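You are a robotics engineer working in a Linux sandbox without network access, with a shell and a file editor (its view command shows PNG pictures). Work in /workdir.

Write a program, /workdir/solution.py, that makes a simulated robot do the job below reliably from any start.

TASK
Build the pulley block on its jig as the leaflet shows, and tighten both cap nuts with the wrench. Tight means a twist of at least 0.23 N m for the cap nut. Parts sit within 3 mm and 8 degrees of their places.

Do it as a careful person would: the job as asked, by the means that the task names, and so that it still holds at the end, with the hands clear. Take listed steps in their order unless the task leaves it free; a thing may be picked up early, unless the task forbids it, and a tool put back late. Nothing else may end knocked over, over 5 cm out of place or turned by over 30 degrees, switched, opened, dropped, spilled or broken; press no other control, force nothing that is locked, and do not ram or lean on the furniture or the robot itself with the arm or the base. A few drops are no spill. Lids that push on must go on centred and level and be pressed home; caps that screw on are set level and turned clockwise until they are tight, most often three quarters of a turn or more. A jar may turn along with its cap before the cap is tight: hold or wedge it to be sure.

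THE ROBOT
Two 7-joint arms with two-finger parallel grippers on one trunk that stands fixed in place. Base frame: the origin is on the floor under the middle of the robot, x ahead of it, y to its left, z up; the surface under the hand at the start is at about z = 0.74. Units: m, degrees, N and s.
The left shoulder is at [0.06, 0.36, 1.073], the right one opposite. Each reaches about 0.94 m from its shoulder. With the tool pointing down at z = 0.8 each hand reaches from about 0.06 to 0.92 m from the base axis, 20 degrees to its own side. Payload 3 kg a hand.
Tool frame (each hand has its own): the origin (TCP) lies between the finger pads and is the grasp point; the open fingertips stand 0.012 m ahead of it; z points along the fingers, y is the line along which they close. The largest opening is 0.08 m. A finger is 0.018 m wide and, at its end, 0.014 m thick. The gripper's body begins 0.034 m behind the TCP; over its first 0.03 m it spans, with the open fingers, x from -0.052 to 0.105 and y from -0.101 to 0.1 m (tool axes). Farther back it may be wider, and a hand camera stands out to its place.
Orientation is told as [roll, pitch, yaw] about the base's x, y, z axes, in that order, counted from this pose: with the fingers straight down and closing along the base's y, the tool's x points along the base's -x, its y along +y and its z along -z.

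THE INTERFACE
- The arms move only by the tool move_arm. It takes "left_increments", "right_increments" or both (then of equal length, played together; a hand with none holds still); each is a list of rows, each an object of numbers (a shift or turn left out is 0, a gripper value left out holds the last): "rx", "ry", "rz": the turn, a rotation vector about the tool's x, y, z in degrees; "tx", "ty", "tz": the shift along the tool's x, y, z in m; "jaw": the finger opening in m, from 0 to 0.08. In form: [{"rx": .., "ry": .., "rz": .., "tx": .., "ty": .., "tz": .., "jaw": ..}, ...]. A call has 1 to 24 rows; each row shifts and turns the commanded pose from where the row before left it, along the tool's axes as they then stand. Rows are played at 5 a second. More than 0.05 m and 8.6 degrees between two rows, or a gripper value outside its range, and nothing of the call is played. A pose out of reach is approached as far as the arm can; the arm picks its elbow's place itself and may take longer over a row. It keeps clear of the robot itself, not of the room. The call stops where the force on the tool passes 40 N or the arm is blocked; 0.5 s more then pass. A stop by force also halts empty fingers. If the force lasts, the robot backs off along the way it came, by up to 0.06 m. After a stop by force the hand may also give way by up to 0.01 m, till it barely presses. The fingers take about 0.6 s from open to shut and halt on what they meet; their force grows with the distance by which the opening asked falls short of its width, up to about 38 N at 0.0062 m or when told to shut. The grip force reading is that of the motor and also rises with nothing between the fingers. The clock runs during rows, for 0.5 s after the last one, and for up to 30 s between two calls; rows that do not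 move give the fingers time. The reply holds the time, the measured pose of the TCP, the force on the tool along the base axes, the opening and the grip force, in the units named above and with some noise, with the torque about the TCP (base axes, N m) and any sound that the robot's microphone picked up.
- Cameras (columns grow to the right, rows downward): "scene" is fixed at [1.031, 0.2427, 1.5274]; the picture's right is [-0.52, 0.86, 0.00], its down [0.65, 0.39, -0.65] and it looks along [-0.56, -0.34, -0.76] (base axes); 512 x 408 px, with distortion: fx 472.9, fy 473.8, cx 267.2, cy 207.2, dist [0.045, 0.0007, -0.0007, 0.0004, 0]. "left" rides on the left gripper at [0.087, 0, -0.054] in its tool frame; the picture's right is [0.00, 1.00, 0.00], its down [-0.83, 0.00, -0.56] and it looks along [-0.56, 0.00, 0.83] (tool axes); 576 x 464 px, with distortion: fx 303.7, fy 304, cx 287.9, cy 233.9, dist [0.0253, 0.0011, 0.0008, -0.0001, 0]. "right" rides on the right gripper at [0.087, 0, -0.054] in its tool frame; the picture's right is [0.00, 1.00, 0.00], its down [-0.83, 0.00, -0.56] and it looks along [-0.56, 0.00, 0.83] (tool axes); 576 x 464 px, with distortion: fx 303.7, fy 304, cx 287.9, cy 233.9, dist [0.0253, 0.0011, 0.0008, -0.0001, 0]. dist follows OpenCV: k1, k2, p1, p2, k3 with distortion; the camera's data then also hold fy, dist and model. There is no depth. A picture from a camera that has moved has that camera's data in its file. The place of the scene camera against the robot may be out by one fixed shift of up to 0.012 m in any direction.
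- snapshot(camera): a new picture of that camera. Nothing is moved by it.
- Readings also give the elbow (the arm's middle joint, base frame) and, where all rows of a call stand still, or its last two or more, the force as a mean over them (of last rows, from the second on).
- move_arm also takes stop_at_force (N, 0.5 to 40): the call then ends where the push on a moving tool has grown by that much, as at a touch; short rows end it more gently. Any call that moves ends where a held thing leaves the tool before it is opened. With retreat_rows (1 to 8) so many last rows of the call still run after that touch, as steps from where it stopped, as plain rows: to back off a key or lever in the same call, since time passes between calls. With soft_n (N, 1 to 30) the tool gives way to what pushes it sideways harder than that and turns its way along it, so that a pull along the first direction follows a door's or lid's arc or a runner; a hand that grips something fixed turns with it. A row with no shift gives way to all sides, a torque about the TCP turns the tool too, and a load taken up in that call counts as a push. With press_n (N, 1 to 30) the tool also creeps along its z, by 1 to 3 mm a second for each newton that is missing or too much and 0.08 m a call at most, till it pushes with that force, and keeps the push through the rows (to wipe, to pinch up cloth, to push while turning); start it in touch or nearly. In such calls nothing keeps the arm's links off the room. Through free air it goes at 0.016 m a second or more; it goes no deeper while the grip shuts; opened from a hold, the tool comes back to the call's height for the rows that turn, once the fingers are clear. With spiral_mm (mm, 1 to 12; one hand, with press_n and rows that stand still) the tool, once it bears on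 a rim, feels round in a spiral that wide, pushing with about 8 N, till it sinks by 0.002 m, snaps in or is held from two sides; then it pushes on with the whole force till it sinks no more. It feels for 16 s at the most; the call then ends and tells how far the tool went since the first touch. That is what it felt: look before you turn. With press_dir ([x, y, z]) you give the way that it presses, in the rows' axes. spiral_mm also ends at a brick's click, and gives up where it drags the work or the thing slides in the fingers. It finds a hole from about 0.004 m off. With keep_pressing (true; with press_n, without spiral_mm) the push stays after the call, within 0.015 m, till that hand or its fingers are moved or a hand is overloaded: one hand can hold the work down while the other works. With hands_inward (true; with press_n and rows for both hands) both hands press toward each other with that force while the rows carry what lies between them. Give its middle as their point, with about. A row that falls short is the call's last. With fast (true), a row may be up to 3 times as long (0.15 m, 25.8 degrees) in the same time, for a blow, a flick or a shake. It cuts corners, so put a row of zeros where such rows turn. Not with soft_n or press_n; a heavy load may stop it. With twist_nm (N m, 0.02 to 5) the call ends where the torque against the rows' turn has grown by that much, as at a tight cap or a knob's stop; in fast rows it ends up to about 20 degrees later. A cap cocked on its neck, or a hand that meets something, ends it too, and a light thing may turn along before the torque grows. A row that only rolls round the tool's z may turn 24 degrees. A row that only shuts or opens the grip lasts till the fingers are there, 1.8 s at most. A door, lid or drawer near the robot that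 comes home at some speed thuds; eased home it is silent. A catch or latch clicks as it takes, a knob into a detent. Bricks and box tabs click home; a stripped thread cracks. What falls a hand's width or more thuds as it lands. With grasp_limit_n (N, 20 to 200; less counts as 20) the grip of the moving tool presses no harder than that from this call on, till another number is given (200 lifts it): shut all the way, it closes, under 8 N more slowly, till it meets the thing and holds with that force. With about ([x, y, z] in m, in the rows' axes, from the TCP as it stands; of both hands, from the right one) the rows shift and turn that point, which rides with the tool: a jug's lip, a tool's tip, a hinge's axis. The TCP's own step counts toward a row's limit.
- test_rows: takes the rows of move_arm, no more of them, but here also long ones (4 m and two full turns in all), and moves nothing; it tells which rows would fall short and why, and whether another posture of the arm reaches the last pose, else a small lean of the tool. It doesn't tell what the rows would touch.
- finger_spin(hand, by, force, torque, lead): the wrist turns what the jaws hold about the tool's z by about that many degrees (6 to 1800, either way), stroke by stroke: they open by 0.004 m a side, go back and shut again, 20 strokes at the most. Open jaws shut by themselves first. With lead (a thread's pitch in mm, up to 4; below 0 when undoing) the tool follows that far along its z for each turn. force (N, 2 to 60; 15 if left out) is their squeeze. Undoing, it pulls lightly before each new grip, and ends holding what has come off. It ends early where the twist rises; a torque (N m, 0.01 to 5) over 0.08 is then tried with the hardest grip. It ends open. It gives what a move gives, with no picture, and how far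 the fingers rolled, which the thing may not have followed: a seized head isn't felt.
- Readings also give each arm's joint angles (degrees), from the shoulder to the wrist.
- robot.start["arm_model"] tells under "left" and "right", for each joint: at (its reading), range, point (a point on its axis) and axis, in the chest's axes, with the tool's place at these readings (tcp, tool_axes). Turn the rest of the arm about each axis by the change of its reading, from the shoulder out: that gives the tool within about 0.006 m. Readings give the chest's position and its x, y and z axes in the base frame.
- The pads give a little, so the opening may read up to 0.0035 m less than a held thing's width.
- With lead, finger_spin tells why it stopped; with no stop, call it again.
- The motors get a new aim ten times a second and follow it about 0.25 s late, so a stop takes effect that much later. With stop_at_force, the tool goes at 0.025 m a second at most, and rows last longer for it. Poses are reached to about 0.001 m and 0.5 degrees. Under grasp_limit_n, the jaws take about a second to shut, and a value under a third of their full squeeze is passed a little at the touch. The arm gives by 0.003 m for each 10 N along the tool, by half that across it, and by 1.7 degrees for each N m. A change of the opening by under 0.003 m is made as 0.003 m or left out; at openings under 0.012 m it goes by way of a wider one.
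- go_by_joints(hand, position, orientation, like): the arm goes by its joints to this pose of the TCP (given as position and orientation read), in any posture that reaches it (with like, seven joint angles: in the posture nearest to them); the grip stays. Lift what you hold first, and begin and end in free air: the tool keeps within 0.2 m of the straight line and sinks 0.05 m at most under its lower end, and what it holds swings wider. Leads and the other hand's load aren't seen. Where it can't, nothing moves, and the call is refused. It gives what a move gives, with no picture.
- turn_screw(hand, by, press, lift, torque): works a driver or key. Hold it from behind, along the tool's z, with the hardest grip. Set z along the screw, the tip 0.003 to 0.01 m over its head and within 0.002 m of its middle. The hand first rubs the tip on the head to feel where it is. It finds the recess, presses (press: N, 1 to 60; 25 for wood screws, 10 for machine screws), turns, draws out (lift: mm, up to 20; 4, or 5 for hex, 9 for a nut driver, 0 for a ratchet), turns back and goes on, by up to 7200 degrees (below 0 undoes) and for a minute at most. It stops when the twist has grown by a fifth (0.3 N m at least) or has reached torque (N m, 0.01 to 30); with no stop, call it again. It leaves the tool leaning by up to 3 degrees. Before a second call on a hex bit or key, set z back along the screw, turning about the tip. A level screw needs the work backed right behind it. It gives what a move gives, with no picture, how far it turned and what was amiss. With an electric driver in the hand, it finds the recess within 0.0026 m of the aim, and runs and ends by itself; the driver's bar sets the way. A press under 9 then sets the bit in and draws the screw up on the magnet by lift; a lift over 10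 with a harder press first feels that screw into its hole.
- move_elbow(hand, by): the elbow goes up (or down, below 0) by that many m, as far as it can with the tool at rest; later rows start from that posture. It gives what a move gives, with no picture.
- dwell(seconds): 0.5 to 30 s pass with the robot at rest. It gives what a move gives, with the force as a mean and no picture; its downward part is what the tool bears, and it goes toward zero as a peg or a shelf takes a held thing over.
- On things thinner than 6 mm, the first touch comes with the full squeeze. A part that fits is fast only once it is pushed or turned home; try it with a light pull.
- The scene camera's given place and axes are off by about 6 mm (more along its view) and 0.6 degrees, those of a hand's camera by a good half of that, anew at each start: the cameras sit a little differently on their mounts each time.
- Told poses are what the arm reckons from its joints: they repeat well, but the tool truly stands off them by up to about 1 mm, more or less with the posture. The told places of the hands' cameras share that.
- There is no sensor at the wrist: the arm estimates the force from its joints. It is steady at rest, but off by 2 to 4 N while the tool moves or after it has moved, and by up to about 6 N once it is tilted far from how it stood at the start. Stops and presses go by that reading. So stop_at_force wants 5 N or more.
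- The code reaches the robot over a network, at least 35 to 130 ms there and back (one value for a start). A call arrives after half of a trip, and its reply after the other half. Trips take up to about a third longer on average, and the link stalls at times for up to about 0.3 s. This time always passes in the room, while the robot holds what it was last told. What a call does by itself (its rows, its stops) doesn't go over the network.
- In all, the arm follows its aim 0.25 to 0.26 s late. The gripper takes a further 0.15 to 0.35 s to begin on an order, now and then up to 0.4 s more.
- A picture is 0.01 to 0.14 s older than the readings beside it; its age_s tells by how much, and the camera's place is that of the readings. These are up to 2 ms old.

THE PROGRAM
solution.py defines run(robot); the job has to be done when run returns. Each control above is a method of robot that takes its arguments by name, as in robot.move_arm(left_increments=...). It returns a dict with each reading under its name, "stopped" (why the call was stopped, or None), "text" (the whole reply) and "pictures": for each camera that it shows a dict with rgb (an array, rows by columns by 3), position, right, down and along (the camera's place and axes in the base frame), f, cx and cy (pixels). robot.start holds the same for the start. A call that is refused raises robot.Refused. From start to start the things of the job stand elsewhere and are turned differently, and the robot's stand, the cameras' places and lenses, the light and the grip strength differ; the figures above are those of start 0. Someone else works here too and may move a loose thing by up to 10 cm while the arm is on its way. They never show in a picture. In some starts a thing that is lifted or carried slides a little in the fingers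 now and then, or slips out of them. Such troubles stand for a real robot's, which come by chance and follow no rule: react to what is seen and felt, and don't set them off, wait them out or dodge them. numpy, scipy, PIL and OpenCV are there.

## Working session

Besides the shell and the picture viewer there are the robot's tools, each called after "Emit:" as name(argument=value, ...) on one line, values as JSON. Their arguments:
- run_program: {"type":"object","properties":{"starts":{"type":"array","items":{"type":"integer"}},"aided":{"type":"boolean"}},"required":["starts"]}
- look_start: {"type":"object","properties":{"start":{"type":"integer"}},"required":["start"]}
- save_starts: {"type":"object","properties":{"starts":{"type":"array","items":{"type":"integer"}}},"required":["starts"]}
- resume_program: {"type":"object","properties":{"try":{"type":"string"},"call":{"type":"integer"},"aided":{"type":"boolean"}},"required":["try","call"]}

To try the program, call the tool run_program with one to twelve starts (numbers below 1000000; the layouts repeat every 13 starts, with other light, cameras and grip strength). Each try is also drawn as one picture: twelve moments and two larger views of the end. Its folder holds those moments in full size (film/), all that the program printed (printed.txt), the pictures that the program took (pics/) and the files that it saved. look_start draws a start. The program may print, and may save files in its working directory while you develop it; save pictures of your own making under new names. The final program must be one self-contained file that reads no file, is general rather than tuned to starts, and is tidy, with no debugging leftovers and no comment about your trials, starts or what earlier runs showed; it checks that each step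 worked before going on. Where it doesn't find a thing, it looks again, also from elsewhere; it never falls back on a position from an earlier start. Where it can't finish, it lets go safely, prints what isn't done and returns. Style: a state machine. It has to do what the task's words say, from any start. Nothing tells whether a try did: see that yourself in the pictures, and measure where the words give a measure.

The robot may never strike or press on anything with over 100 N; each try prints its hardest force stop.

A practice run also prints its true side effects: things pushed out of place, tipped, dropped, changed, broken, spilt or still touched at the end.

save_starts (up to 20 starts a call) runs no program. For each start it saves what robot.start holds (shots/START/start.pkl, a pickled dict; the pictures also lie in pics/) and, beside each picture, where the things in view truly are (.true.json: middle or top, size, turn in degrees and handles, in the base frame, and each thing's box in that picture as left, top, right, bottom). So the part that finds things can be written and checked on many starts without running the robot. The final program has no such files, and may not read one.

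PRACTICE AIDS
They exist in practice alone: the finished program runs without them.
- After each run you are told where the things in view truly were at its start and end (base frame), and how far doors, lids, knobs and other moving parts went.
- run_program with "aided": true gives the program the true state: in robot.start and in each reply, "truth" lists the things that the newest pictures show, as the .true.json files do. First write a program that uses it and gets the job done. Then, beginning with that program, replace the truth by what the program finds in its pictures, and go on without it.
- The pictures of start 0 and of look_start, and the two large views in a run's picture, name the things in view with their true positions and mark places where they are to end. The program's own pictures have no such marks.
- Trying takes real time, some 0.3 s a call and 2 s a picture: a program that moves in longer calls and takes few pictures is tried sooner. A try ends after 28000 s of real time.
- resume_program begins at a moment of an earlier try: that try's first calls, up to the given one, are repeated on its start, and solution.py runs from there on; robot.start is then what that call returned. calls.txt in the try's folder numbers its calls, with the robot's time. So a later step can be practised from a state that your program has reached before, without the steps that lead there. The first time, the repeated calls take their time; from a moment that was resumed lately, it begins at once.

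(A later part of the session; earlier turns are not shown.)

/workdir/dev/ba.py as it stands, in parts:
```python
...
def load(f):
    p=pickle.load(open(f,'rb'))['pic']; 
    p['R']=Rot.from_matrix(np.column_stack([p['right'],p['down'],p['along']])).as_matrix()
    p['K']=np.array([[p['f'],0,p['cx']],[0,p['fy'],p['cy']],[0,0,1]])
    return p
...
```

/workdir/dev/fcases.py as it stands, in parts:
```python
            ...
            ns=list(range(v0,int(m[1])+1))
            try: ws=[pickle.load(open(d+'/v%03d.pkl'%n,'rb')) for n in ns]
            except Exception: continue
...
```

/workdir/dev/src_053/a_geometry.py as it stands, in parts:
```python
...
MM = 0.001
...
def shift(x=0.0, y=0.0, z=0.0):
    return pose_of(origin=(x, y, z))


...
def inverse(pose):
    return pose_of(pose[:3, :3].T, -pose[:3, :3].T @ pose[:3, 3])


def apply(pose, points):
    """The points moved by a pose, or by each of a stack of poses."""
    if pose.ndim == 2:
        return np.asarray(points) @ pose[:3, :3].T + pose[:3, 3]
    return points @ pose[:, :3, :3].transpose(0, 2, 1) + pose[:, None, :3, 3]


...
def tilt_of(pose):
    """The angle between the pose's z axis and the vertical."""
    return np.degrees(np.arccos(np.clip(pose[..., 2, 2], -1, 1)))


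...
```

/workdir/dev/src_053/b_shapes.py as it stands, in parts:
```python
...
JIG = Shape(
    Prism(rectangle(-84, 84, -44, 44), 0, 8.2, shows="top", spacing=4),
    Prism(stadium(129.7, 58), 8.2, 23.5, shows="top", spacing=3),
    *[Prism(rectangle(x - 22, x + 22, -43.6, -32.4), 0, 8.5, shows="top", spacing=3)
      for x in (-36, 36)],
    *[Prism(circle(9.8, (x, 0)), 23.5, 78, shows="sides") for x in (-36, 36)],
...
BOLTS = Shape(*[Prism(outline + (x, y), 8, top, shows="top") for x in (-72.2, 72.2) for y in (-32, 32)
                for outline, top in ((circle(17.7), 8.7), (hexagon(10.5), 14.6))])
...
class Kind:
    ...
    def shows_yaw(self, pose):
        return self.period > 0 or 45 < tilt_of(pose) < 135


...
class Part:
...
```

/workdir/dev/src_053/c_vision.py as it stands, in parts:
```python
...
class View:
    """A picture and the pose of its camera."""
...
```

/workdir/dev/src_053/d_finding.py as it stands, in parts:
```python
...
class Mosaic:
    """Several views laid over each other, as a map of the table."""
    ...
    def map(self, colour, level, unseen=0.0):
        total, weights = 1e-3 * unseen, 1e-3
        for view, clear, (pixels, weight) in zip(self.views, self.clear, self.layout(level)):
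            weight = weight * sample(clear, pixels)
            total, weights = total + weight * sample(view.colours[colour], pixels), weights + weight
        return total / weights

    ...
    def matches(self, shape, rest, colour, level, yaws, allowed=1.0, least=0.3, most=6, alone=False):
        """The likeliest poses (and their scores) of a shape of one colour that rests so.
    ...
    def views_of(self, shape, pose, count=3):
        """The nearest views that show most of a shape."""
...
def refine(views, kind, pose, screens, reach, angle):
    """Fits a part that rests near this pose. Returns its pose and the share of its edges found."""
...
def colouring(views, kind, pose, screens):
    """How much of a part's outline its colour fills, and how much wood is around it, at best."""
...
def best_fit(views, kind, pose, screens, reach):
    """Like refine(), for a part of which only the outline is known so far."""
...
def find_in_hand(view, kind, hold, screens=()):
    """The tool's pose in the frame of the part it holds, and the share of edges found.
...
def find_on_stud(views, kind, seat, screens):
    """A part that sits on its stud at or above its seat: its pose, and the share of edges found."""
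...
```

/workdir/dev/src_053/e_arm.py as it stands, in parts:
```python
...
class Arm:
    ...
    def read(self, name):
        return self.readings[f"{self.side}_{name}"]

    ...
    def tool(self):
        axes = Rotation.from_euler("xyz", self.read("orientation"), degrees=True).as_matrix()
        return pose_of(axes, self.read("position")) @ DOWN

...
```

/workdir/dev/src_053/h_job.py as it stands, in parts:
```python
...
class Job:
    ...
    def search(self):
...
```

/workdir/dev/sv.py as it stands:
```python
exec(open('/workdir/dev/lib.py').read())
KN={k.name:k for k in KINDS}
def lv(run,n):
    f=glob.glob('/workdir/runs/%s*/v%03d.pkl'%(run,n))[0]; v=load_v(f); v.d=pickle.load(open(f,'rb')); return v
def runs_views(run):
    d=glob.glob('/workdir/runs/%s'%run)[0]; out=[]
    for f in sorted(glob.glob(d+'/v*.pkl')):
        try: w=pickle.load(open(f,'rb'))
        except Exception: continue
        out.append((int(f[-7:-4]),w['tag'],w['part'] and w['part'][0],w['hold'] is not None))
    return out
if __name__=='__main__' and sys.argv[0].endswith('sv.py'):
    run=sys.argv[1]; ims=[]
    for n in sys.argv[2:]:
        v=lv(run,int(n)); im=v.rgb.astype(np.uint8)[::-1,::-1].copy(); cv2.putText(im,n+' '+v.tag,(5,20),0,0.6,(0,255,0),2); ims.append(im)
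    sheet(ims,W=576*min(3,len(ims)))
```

View /tmp/b.png

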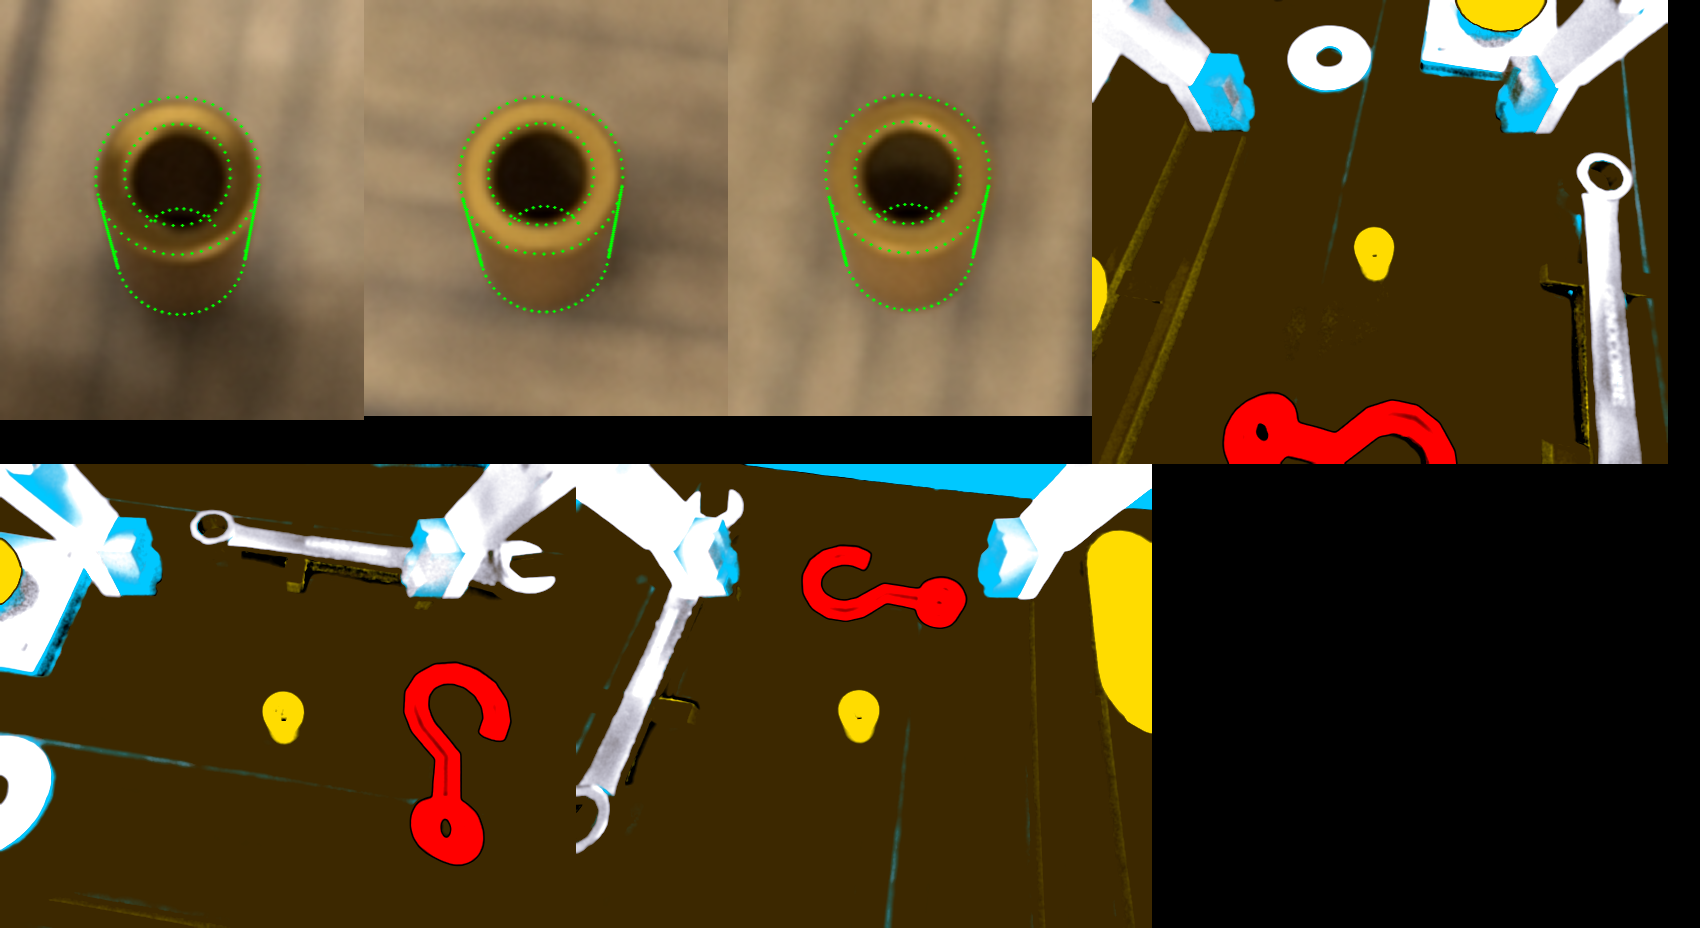

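```bash
cd /workdir && cat > dev/margins.py <<'E'
exec(open('/workdir/dev/sv.py').read())
def blurred(v,s):
    if not s: return v
    p=dict(v.picture); p['rgb']=cv2.GaussianBlur(v.rgb,(0,0),s)+np.random.default_rng(0).normal(0,2,v.rgb.shape); p['rgb']=p['rgb'].clip(0,255)
    w=View(p,v.camera,v.tool,v.opening,v.wood); w.d=v.d; return w
if sys.argv[0].endswith('margins.py'):
  rows=[]
  for d in sorted(glob.glob('/workdir/runs/04[123]_start*')+glob.glob('/workdir/runs/039_start*'))[int(sys.argv[1])::2]:
    run=d.split('/')[-1]; L=runs_views(run); groups=[]
    for (tag,p),g in itertools.groupby(L,key=lambda e:(e[1],e[2])):
        g=[e[0] for e in g]
        if tag=='inspect' and len(g)==3: groups.append((p,g))
    for p,g in groups:
        V0=[lv(run,n) for n in g]; w=V0[0].d; kind=KN[p]; mid=Part(kind,w['part'][1]).middle
        scr=[(JIG,w['jig']),(BOLTS,w['jig'])]+[(KN[n].shape,q) for n,q in w['mounted']+w['loose'] if not np.allclose(q,w['part'][1])]
        near=np.linalg.norm(Mosaic.GRID-mid[:2],axis=-1)<.045
        for s in (0,1.0):
            V=[blurred(v,s) for v in V0]; m=Mosaic(V,scr)
            for rest in kind.centred_rests:
                yaws = np.arange(0, 360 if kind.period == 360 else 180, min(np.degrees(6 * MM / kind.reach), 30)) if kind.shows_yaw(rest) else [0]
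                for seed,score in m.matches(kind.shape, rest, kind.colour, kind.level, yaws, near, 0.22, 2, alone=True):
                    vs=m.views_of(kind.shape,seed); pose,share=best_fit(vs,kind,seed,m.screens,9*MM); fill,wood=colouring(vs,kind,pose,m.screens)
                    q=Part(kind,pose)
                    rows.append((run,g[0],p,s,share,score,fill,wood,np.linalg.norm(q.middle-mid),abs(tilt_of(pose)%180-tilt_of(w['part'][1])%180)))
  pickle.dump(rows,open('/tmp/marg%s.pkl'%sys.argv[1],'wb'))
E
time (OMP_NUM_THREADS=1 timeout 560 python3 dev/margins.py 0 & OMP_NUM_THREADS=1 timeout 560 python3 dev/margins.py 1; wait); ls -la /tmp/marg*
```

```text
real	9m20.017s
user	18m8.665s
sys	0m4.320s
ls: cannot access '/tmp/marg*': No such file or directory
```

```bash
cd /workdir && python3 - <<'E'
import glob,re,collections,numpy as np
S=collections.defaultdict(list)
for f in glob.glob('runs/03[4-9]_*/log.txt')+glob.glob('runs/04[123]_*/log.txt')+glob.glob('runs/052*/log.txt'):
    st=kind=None
    for l in open(f):
        m=re.match(r'([A-Z_]+) (.*?) ?call',l)
        if m: st,kind=m[1],m[2] or 'hook'; continue
        m=re.match(r'\s+(stud|refine|hand|pivot|cal) ',l)
        if m:
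            s=float(l.split()[-1]) if m[1]=='cal' else float(re.search(r' sh ([\d.]+)',l)[1]); S[m[1],kind,st if m[1]=='stud' else ''].append(s)
sh={'cheek plate':.55,'wrench':.4,'hook':.42,'sheave':.6,'disc':.5,'sleeve':.48,'collar':.47,'cap nut':.32}
for k in sorted(S):
    t={'stud':.88*sh[k[1]],'refine':.75*sh[k[1]],'hand':.25,'pivot':.25,'cal':.6}[k[0]]
    print(k,len(S[k]),'thr %.2f'%t,'low',np.sort(S[k])[:6],'p10 %.2f med %.2f'%tuple(np.percentile(S[k],(10,50))))
E
```

```text
('cal', 'hook', '') 62 thr 0.60 low [0.73 0.75 0.76 0.76 0.76 0.77] p10 0.77 med 0.80
('hand', 'cap nut', '') 217 thr 0.25 low [0.31 0.43 0.47 0.49 0.5  0.51] p10 0.57 med 0.68
('hand', 'cheek plate', '') 86 thr 0.25 low [0.73 0.73 0.74 0.74 0.74 0.74] p10 0.75 med 0.81
('hand', 'collar', '') 230 thr 0.25 low [0.25 0.27 0.29 0.29 0.3  0.32] p10 0.41 med 0.52
('hand', 'disc', '') 91 thr 0.25 low [0.5  0.51 0.54 0.57 0.61 0.61] p10 0.63 med 0.72
('hand', 'hook', '') 91 thr 0.25 low [0.4  0.43 0.44 0.44 0.45 0.46] p10 0.47 med 0.53
('hand', 'sheave', '') 179 thr 0.25 low [0.51 0.53 0.54 0.56 0.57 0.57] p10 0.61 med 0.70
('hand', 'sleeve', '') 87 thr 0.25 low [0.38 0.39 0.39 0.39 0.42 0.43] p10 0.48 med 0.57
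('hand', 'wrench', '') 193 thr 0.25 low [0.42 0.44 0.44 0.45 0.48 0.49] p10 0.57 med 0.63
('pivot', 'wrench', '') 317 thr 0.25 low [0.42 0.44 0.54 0.54 0.55 0.55] p10 0.58 med 0.64
('refine', 'cap nut', '') 84 thr 0.24 low [0.37 0.37 0.38 0.38 0.39 0.4 ] p10 0.42 med 0.55
('refine', 'cheek plate', '') 44 thr 0.41 low [0.79 0.81 0.81 0.82 0.83 0.84] p10 0.83 med 0.87
('refine', 'collar', '') 87 thr 0.35 low [0.1  0.5  0.51 0.55 0.55 0.55] p10 0.59 med 0.67
('refine', 'disc', '') 31 thr 0.38 low [0.57 0.6  0.61 0.64 0.64 0.65] p10 0.64 med 0.77
('refine', 'hook', '') 32 thr 0.32 low [0.06 0.53 0.54 0.55 0.56 0.56] p10 0.55 med 0.59
('refine', 'sheave', '') 63 thr 0.45 low [0.06 0.75 0.75 0.76 0.76 0.77] p10 0.77 med 0.85
('refine', 'sleeve', '') 30 thr 0.36 low [0.49 0.55 0.58 0.59 0.62 0.62] p10 0.59 med 0.70
('refine', 'wrench', '') 44 thr 0.30 low [0.49 0.5  0.5  0.51 0.52 0.53] p10 0.52 med 0.60
('stud', 'cap nut', 'CHECK') 55 thr 0.28 low [0.51 0.58 0.59 0.61 0.62 0.62] p10 0.62 med 0.65
('stud', 'cap nut', 'SPIN') 53 thr 0.28 low [0.58 0.6  0.6  0.61 0.61 0.62] p10 0.62 med 0.66
('stud', 'cheek plate', 'CHECK') 28 thr 0.48 low [0.73 0.76 0.77 0.77 0.77 0.78] p10 0.77 med 0.81
('stud', 'collar', 'CHECK') 57 thr 0.41 low [0.54 0.55 0.56 0.56 0.56 0.57] p10 0.58 med 0.67
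('stud', 'disc', 'CHECK') 29 thr 0.44 low [0.64 0.68 0.68 0.68 0.68 0.69] p10 0.68 med 0.71
('stud', 'hook', 'ALIGN') 20 thr 0.37 low [0.61 0.62 0.63 0.63 0.63 0.63] p10 0.63 med 0.67
('stud', 'hook', 'CHECK') 29 thr 0.37 low [0.63 0.63 0.64 0.65 0.66 0.67] p10 0.65 med 0.68
('stud', 'sheave', 'CHECK') 58 thr 0.53 low [0.67 0.68 0.68 0.69 0.69 0.69] p10 0.69 med 0.73
('stud', 'sleeve', 'CHECK') 29 thr 0.42 low [0.64 0.65 0.65 0.66 0.66 0.66] p10 0.66 med 0.69
```

```bash
cd /workdir && cat > /tmp/m2.py <<'E'
exec(open('/workdir/dev/margins.py').read())
t0=time.time()
for d in sorted(glob.glob('/workdir/runs/04[123]_start*'))[int(sys.argv[1])::2]:
    run=d.split('/')[-1]; L=runs_views(run)
    for (tag,p),g in itertools.groupby(L,key=lambda e:(e[1],e[2])):
        g=[e[0] for e in g]
        if tag=='inspect' and len(g)==3 and g[-1]+1<len(L) and L[g[-1]+1][1]=='pick':
            V0=[lv(run,n) for n in g]; w=pickle.load(open(d+'/v%03d.pkl'%(g[-1]+1),'rb')); kind=KN[p]; out=[]
            for s in (0,1.0):
                V=[blurred(v,s) for v in V0]; pose,share=refine(V,kind,w['part'][1],[],0,0); out+=[share]
            print(run,p.replace(' ','_'),*out,*colouring(V,kind,pose,[(JIG,w['jig'])]),flush=True)
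E
(OMP_NUM_THREADS=1 timeout 150 python3 /tmp/m2.py 0 > /tmp/m0.txt & OMP_NUM_THREADS=1 timeout 150 python3 /tmp/m2.py 1 > /tmp/m1.txt; wait); python3 - <<'E'
import collections,numpy as np
np.set_printoptions(precision=2)
S=collections.defaultdict(list)
for l in list(open('/tmp/m0.txt'))+list(open('/tmp/m1.txt')): a=l.split(); S[a[1]].append(list(map(float,a[2:])))
sh={'cheek_plate':.55,'wrench':.4,'hook':.42,'sheave':.6,'disc':.5,'sleeve':.48,'collar':.47,'cap_nut':.32}
for k,v in S.items():
    v=np.array(v); pen=np.maximum(.95-v[:,3],0)/2
    print(k,len(v),'thr',sh[k],'net',np.sort(v[:,0]-pen)[:3],'med %.2f'%np.median(v[:,0]),'| blurred net',np.sort(v[:,1]-pen)[:3],'med %.2f'%np.median(v[:,1]),'| fill',np.sort(v[:,2])[:3],'med %.2f'%np.median(v[:,2]))
E
```

```text
collar 40 thr 0.47 net [0.59 0.59 0.59] med 0.66 | blurred net [0.5  0.51 0.52] med 0.58 | fill [0.62 0.63 0.64] med 0.75
sleeve 16 thr 0.48 net [0.49 0.52 0.55] med 0.61 | blurred net [0.44 0.45 0.48] med 0.54 | fill [0.83 0.86 0.86] med 0.91
sheave 32 thr 0.6 net [0.81 0.81 0.82] med 0.87 | blurred net [0.78 0.79 0.79] med 0.84 | fill [0.75 0.77 0.78] med 0.90
disc 17 thr 0.5 net [0.68 0.68 0.7 ] med 0.76 | blurred net [0.61 0.62 0.64] med 0.72 | fill [0.88 0.88 0.88] med 0.89
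hook 18 thr 0.42 net [0.58 0.6  0.61] med 0.62 | blurred net [0.51 0.53 0.53] med 0.55 | fill [0.56 0.57 0.58] med 0.60
cheek_plate 15 thr 0.55 net [0.9  0.91 0.91] med 0.93 | blurred net [0.87 0.87 0.88] med 0.89 | fill [0.97 0.98 0.98] med 0.98
cap_nut 47 thr 0.32 net [0.42 0.44 0.44] med 0.52 | blurred net [0.34 0.35 0.35] med 0.43 | fill [0.51 0.52 0.52] med 0.56
wrench 26 thr 0.4 net [0.45 0.47 0.5 ] med 0.58 | blurred net [0.37 0.39 0.41] med 0.53 | fill [0.55 0.57 0.57] med 0.62
```

```bash
cd /workdir && sed -n '/^def find_in_hand/,/^def find_pivoted/p' src/d_finding.py; cat > /tmp/m3.py <<'E'
exec(open('/workdir/dev/margins.py').read())
for d in sorted(glob.glob('/workdir/runs/04[123]_start*')+glob.glob('/workdir/runs/039_start*'))[int(sys.argv[1])::2]:
    run=d.split('/')[-1]; L=runs_views(run); out=[]
    for n,tag,p,h in L:
        if h and p in ('collar','sleeve'):
            v=lv(run,n); w=v.d; second=tag=='mount' and L[n-1][1]=='mount'
            scr=[(JIG,w['jig']),(BOLTS,w['jig'])]+[(KN[a].shape,q) for a,q in w['mounted']] if second else ()
            (h0,s0),(h1,s1)=[find_in_hand(blurred(v,s),KN[p],w['hold'],scr) for s in (0,1.0)]
            e=np.linalg.norm(apply(inverse(h0),KN[p].centre)-apply(inverse(h1),KN[p].centre))*1e3
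            if s1<0.33 or e>1: out.append('%s v%d %s%s %.2f/%.2f e%.1f'%(p[:3],n,tag,'2'*second,s0,s1,e))
    V=[lv(run,n) for n in (1,3)]; jig=pickle.load(open(d+'/v012.pkl','rb'))['jig']
    mount=[m for s,m,_ in pickle.load(open(sorted(glob.glob(d+'/c0*.pkl'))[0],'rb'))['arms'] if s=='left'][0]
    for v in V: v.camera=v.tool@mount
    print(run,'bare stud %.2f'%find_on_stud(V,sleeve,jig@shift(-.036,0,.0235),[(JIG,jig)])[1],'; '.join(out),flush=True)
E
(OMP_NUM_THREADS=1 timeout 200 python3 /tmp/m3.py 0 > /tmp/m0.txt & OMP_NUM_THREADS=1 timeout 200 python3 /tmp/m3.py 1 > /tmp/m1.txt; wait); cat /tmp/m0.txt /tmp/m1.txt | cut -c1-220
```

```text
def find_in_hand(view, kind, hold, screens=()):
    """The tool's pose in the frame of the part it holds, and the share of edges found.

    One picture hardly tells how far off a small part is, so it counts as unmoved unless it shows
    in another place.
    """
    shape, expected, axes = kind.shape, view.tool @ inverse(hold), view.tool[:3, :3]
    search, spread = (([0] * 6, [0.1 * MM, 0.3 * MM, 0.3 * MM, 0.5, 0.5, 1]) if kind.reach < SMALL
                      else ([0, MM, 0, 0, 0, 1.5], [1.5 * MM, 0.3 * MM, MM, 1.5, 1.5, 1]))
    pose, share = locate([view], shape, expected, search, spread, axes, screens, liking=0.05)
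    slipped, better = locate([view], shape, expected, [12 * MM, 0, 12 * MM, 0, 18, 0],
                             [2 * MM, 0.3 * MM, 2 * MM, 3, 3, 3], axes, screens, liking=0.05)
    moved = view.project(apply(slipped, shape.hull)) - view.project(apply(pose, shape.hull))
    fills = [colouring([view], kind, guess, ())[0] for guess in (pose, slipped)]
    if better > share + 0.06 and np.linalg.norm(moved, axis=1).mean() > 2.5 and fills[1] > fills[0] - 0.1:
        pose, share = slipped, better
    return inverse(pose) @ view.tool, share


def find_pivoted(view, kind, hold, screens):
039_start45 bare stud 0.20 col v77 mount2 0.29/0.24 e0.0
039_start54 bare stud 0.21 
039_start56 bare stud 0.28 col v88 mount2 0.35/0.27 e0.1
041_start47 bare stud 0.18 
041_start49 bare stud 0.23 
042_start51 bare stud 0.18 sle v22 mount 0.39/0.29 e0.0
042_start57 bare stud 0.20 col v110 mount2 0.37/0.28 e0.0
042_start68 bare stud 0.17 col v89 mount2 0.41/0.32 e0.0
043_start67 bare stud 0.18 sle v33 pick 0.70/0.68 e3.7
043_start72 bare stud 0.21 col v21 pick 0.59/0.58 e9.9; col v89 mount2 0.29/0.21 e0.0
039_start53 bare stud 0.16 col v59 mount2 0.40/0.30 e0.0
039_start55 bare stud 0.17 sle v46 mount 0.38/0.31 e0.2; col v164 pick 0.41/0.31 e0.1
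041_start46 bare stud 0.17 col v95 mount2 0.27/0.21 e0.0; col v96 stage 0.64/0.59 e2.3; col v100 stage 0.69/0.64 e4.1; col v101 stage 0.32/0.29 e1.2; col v108 mount2 0.30/0.22 e0.1
041_start48 bare stud 0.22 
041_start50 bare stud 0.24 col v90 mount2 0.36/0.30 e0.0
042_start52 bare stud 0.20 col v86 mount2 0.36/0.31 e0.0
042_start66 bare stud 0.16 col v59 mount2 0.45/0.32 e0.0
043_start58 bare stud 0.18 col v83 mount2 0.34/0.23 e0.0
043_start69 bare stud 0.18 col v90 mount2 0.34/0.29 e0.0
043_start75 bare stud 0.22 col v77 mount2 0.38/0.28 e0.1
```

```bash
cd /workdir; wc -l src/*.py; cat src/b_shapes.py; cat dev/sub.py
```

```text
   298 src/a_geometry.py
   212 src/b_shapes.py
   225 src/c_vision.py
   447 src/d_finding.py
   292 src/e_arm.py
   135 src/f_bench.py
   247 src/g_plan.py
   639 src/h_job.py
  2495 total


# ---------------------------------------------------------------------------
# The shapes of the things (mm). A part's origin is the middle of its underside.
# ---------------------------------------------------------------------------

TABLE = 0.74
STUD_SPAN = 36 * MM
STUD_TOP = 79.3 * MM
RAIL_HEIGHT = 10 * MM
LEAFLET_SLOPE, LEAFLET_TOP = 1.72, 0.27
BOARD_TOP = 0.41        # the height of the board at the back of the bench
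ALONG_X = pose_of(np.array([[0, 0, 1], [1, 0, 0], [0, 1, 0]]))     # outline in y and z
ALONG_Y = pose_of(np.array([[1, 0, 0], [0, 0, -1], [0, 1, 0]]))    # outline in x and z


def ring(diameter, hole, low, high, **options):
    return Prism(circle(diameter), low, high, [circle(hole)], **options)


def hexagon(across_flats):
    return circle(across_flats / np.cos(np.pi / 6), count=6)


def wrench_shape():
    along = np.array([12, 25, 40, 60, 110, 140, 165])
    half = np.array([18.5, 16, 16.2, 16.2, 17.8, 20, 26]) / 2
    handle = np.vstack([np.c_[along, -half], np.c_[along, half][::-1]])
    slot = [[16.8, -8.6], [-3, -8.6], [-7.1, 0], [-3, 8.6], [16.8, 8.6]]
    head = Prism(np.vstack([arc(19.4, 50, 310), slot]), -3, 2.5, shows="top")
    socket = arc(9.65, 0, 360, count=13)
    return Shape(Prism(circle(26.15), -5.1, 6, [socket[:-1]], shows="top", spacing=1),
                 Lines(np.c_[socket, np.full(13, -5.1)], np.c_[arc(13.9, 45, 315), np.full(24, 4.9)]),
                 Prism(handle, -2.6, 1, shows="top"),
                 Placed(head, shift(182.2 * MM, 0.5 * MM) @ turn(z=15.4)))


JIG = Shape(
    Prism(rectangle(-84, 84, -44, 44), 0, 8.2, shows="top", spacing=4),
    Prism(stadium(129.7, 58), 8.2, 23.5, shows="top", spacing=3),
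    *[Prism(rectangle(x - 22, x + 22, -43.6, -32.4), 0, 8.5, shows="top", spacing=3)
      for x in (-36, 36)],
    *[Prism(circle(9.8, (x, 0)), 23.5, 78, shows="sides") for x in (-36, 36)],
    *[Prism(circle(7.9, (x, 0)), 78, 79.1, shows="top", spacing=1) for x in (-36, 36)])
BOLTS = Shape(*[Prism(outline + (x, y), 8, top, shows="top") for x in (-72.2, 72.2) for y in (-32, 32)
                for outline, top in ((circle(17.7), 8.7), (hexagon(10.5), 14.6))])
LEAFLET = Shape(Placed(Prism(rectangle(-210, 210, 0, 300), -3, 0, shows="top", spacing=6),
                       shift(z=6 * MM) @ turn(x=59.7)))
LEAFLET_FOOT = Shape(Prism(rectangle(-210, 210, 0, 30), 0, 6))
SLEEVE = Shape(ring(17.8, 11.5, 0, 36.4, spacing=1))
SHEAVE = Shape(ring(56.2, 18.5, 13.9, 16.4, shows="top"), ring(46, 18.5, 0, 14, shows=""),
               Prism(circle(56.2), 0, 2.5, shows="top"))
DISC = Shape(ring(55.8, 20.1, 0, 3, shows="top"))
COLLAR = Shape(ring(21.9, 11.6, 0.5, 11.1, spacing=1))
HOOK = Shape(ring(27.2, 11.3, 0, 13, spacing=1.5),
             Tube(np.vstack([[[12, 0], [33, 0]], arc(20.8, 132.5, -117.5, (60.3, -2.1))]), 6.5, 12))
PLATE = Shape(Prism(stadium(130.2, 58.2), 0, 4, [circle(10.7, (x, 0)) for x in (-36, 36)],
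                    shows="top"))
NUT = Shape(Prism(hexagon(17), 0, 16.2, [circle(10.3)], spacing=1),
            Prism(circle(16.4), 16.2, 18, shows="top", spacing=1),
            Prism(circle(10.6), 18, 21.4, shows="top", spacing=1))
WRENCH = wrench_shape()

BITE = 5 * MM           # how far ahead of the TCP the pads take hold
FINGER = Shape(Placed(Prism([[0, 10], [0, -6], [4, -7], [12, -36], [28, -36], [25, -24],
                             [14.5, -4], [14.5, 10]], -9, 9), ALONG_X))
FINGER_BULK = Placed(Prism([[0, 12], [0, -34], [27, -34], [26, -24], [14.5, -4], [14.5, 12]], -9, 9),
                     ALONG_X).hull(4 * MM)
HAND_BULK = np.vstack([
    Placed(Prism([[-21, -34], [21, -34], [21, -35], [-21, -35]], -94, 94), ALONG_Y).hull(8 * MM),
    Placed(Prism([[-26, -43], [26, -43], [31, -105], [-31, -105]], -102, 102), ALONG_Y).hull(0.02),
    Placed(Prism([[-53, -37], [-26, -37], [-26, -85], [-53, -85]], -16, 16), ALONG_Y).hull(9 * MM),
    Placed(Prism([[28, -84], [70, -51], [89, -38], [109, -69], [90, -84]], -18, 18),
           ALONG_Y).hull(9 * MM),
    Prism(circle(120), -290, -105).hull(0.04)])


def fingers_at(tool, opening):
    return [(FINGER, tool @ turn(z=side) @ shift(y=opening / 2)) for side in (0, 180)]


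def hand_points(*openings):
    """Points on the outside of the hand, with its fingers at each of these openings."""
    return np.vstack([HAND_BULK] + [(FINGER_BULK + [0, opening / 2, 0]) * [1, side, 1]
                                    for opening in openings for side in (-1, 1)])


def finger_marks(opening):
    """The edges of the pads that the hand's own camera sees."""
    lines = np.array([[[8.6, 9.63, -4], [8.6, 9.63, 7]], [[9.07, 1, 9.69], [9.07, 8.5, 9.69]],
                      [[-6, 8.28, -5.28], [6, 8.28, -5.28]], [[-8.85, 1, -5.1], [-8.85, 7, -5.1]],
                      [[8.7, 14.43, -3], [8.7, 14.43, 7]]]) + [0, opening / 2 / MM, 0]
    return Shape(Lines(*lines, *(lines * [1, -1, 1])))


# ---------------------------------------------------------------------------
# The kinds of part
# ---------------------------------------------------------------------------

def on_side(radius, length):
    return shift(z=radius * MM) @ turn(y=90) @ shift(z=-length / 2 * MM) @ turn(z=90)


def twins(step, height=None):
    """The turns about the z axis by steps and, given a part's height, the same upside down."""
    flips = [EYE] if height is None else [EYE, shift(z=height * MM) @ turn(x=180)]
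    return np.array([flip @ turn(z=yaw) for flip in flips for yaw in range(0, 360, step)])


@dataclass(frozen=True, eq=False)
class Grip:
    frame: np.ndarray   # in the part's frame: where the pads bear; they close along its y axis
    width: float
    cost: float
    firm: bool          # a grip that is not firm serves only for moving the part about the table
    play: float = 9 * MM    # by how much the fingers open wider than that
    give: float = 4 * MM    # by how much they may shut beyond it
    slack: float = 5.5 * MM     # how much higher they still hold well

    @property
    def opening(self):
        return self.width + self.play


def grips(width, places, yaws, cost=0.0, firm=True, **more):
    return tuple(Grip(shift(x * MM, 0, z * MM) @ turn(z=yaw), width * MM, cost, firm, **more)
                 for x, z in places for yaw in yaws)


@dataclass(frozen=True, eq=False)
class Kind:
    name: str
    shape: Shape
    colour: str
    level: float        # the height at which it shows best on a map
    far_share: float    # the share of its edges that a survey's pictures show at the least
    share: float        # the same for pictures from close by
    period: float       # the turn about its z axis that brings it onto itself; 0 if it is round
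    twins: np.ndarray   # the ways in which it may be put on its stud
    grips: tuple
    rests: tuple = (EYE,)       # the ways in which it comes to rest on the table
    rises: tuple = ()           # how much higher it may lie, on rails or rests
    play: tuple = (0.3 * MM, 0.3, 0.3)      # how far it may be off these: in height, roll and pitch

    @cached_property
    def centre(self):
        return np.mean(self.shape.bounds, axis=0)

    @cached_property
    def reach(self):
        """How far it extends from its middle."""
        return np.linalg.norm(self.shape.hull - self.centre, axis=1).max()

    @cached_property
    def centred_rests(self):
        """The rests, each with the part's middle over the origin."""
        return np.array([shift(*-apply(rest, self.centre)[:2]) @ rest for rest in self.rests])

    def shows_yaw(self, pose):
        return self.period > 0 or 45 < tilt_of(pose) < 135


ALL_ROUND = range(0, 360, 15)
HANDLE = {"play": 14 * MM, "slack": 1.5 * MM}
plate = Kind("cheek plate", PLATE, "yellow", 8 * MM, 0.55, 0.55, 180, twins(180),
             grips(58, [(0, 2)], (0, 180)) + grips(58, [(-22, 2), (22, 2)], (0, 180), 1, False),
             rises=(5 * MM, 10 * MM), play=(3 * MM, 4, 2))
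wrench = Kind("wrench", WRENCH, "grey", 15 * MM, 0.42, 0.4, 360, twins(60),
              grips(17.5, [(72, 0)], [0], **HANDLE) + grips(17.5, [(60, 0)], [0], 1, **HANDLE)
              + grips(17.5, [(72, 0), (92, 0), (112, 0)], (0, 180), 0.3, False, **HANDLE),
              (shift(z=5.2 * MM),), rises=(12 * MM,), play=(1.5 * MM, 1, 2))
hook = Kind("hook", HOOK, "red", 8 * MM, 0.42, 0.42, 360, twins(360, 13),
            grips(27, [(0, 6.5)], (0, 180)) + grips(27, [(0, 6.5)], (-30, 30, 150, 210), 1),
            (EYE, shift(z=13 * MM) @ turn(x=180)))
sheave = Kind("sheave", SHEAVE, "pale", 15 * MM, 0.62, 0.6, 0, twins(15),
              grips(56, [(0, 11)], ALL_ROUND))
disc = Kind("disc", DISC, "grey", 8 * MM, 0.55, 0.5, 0, twins(15), grips(56, [(0, 1.5)], ALL_ROUND),
            rises=(5 * MM, 10 * MM), play=(3 * MM, 4, 4))
sleeve = Kind("sleeve", SLEEVE, "yellow", 15 * MM, 0.54, 0.48, 0, twins(15, 36.4),
              grips(18, [(0, 25), (0, 11.4)], ALL_ROUND), (EYE, on_side(8.9, 36.4)))
collar = Kind("collar", COLLAR, "dark", 8 * MM, 0.55, 0.47, 0, twins(15, 11.6),
              grips(22, [(0, 5.8)], ALL_ROUND) + grips(22, [(0, 9.5)], ALL_ROUND, 1.5),
              (EYE, on_side(10.9, 11.6)))
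nut = Kind("cap nut", NUT, "pale", 15 * MM, 0.25, 0.32, 60, twins(15),
           grips(17, [(0, 10)], range(0, 360, 60)) + grips(19, [(0, 10)], range(30, 360, 60), 1)
           + tuple(Grip(turn(z=yaw) @ shift(aside * MM, 0, 10.7 * MM) @ turn(x=side), 21.5 * MM,
                        2 + aside / 10, False)
                   for yaw, aside in ((0, 0), (0, 6), (180, 6)) for side in (-90, 90)),
           (on_side(8.5, 21), EYE))
hook_by_bow = replace(hook, grips=tuple(
    Grip(shift(60.3 * MM, -2.1 * MM, 6.5 * MM) @ turn(z=yaw), 53.6 * MM, 0, True) for yaw in (0, 180)))
KINDS = plate, wrench, hook, sheave, disc, sleeve, collar, nut      # the plainest to see come first


@dataclass(eq=False)
class Part:
    kind: Kind
    pose: np.ndarray
    fallen: bool = False    # whether it may lie askew, or on top of something

    @property
    def body(self):
        return self.kind.shape, self.pose

    @property
    def middle(self):
        return apply(self.pose, self.kind.centre)

    @property
    def box(self):
        """The lowest and the highest corner of a box around it."""
        return np.percentile(apply(self.pose, self.kind.shape.hull), (0, 100), axis=0)
def sub(path, old, new):
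    path='/workdir/src/'+{'a':'a_geometry','b':'b_shapes','c':'c_vision','d':'d_finding','e':'e_arm','f':'f_bench','g':'g_plan','h':'h_job'}[path]+'.py'
    s=open(path).read(); assert s.count(old)==1,(path,old,s.count(old)); open(path,'w').write(s.replace(old,new))
def between(path, start, end, new):
    p='/workdir/src/'+{'a':'a_geometry','b':'b_shapes','c':'c_vision','d':'d_finding','e':'e_arm','f':'f_bench','g':'g_plan','h':'h_job'}[path]+'.py'
    s=open(p).read(); assert s.count(start)==1,(start,s.count(start)); i=s.index(start); j=s.index(end,i) if end else len(s); open(p,'w').write(s[:i]+new+s[j:])
```

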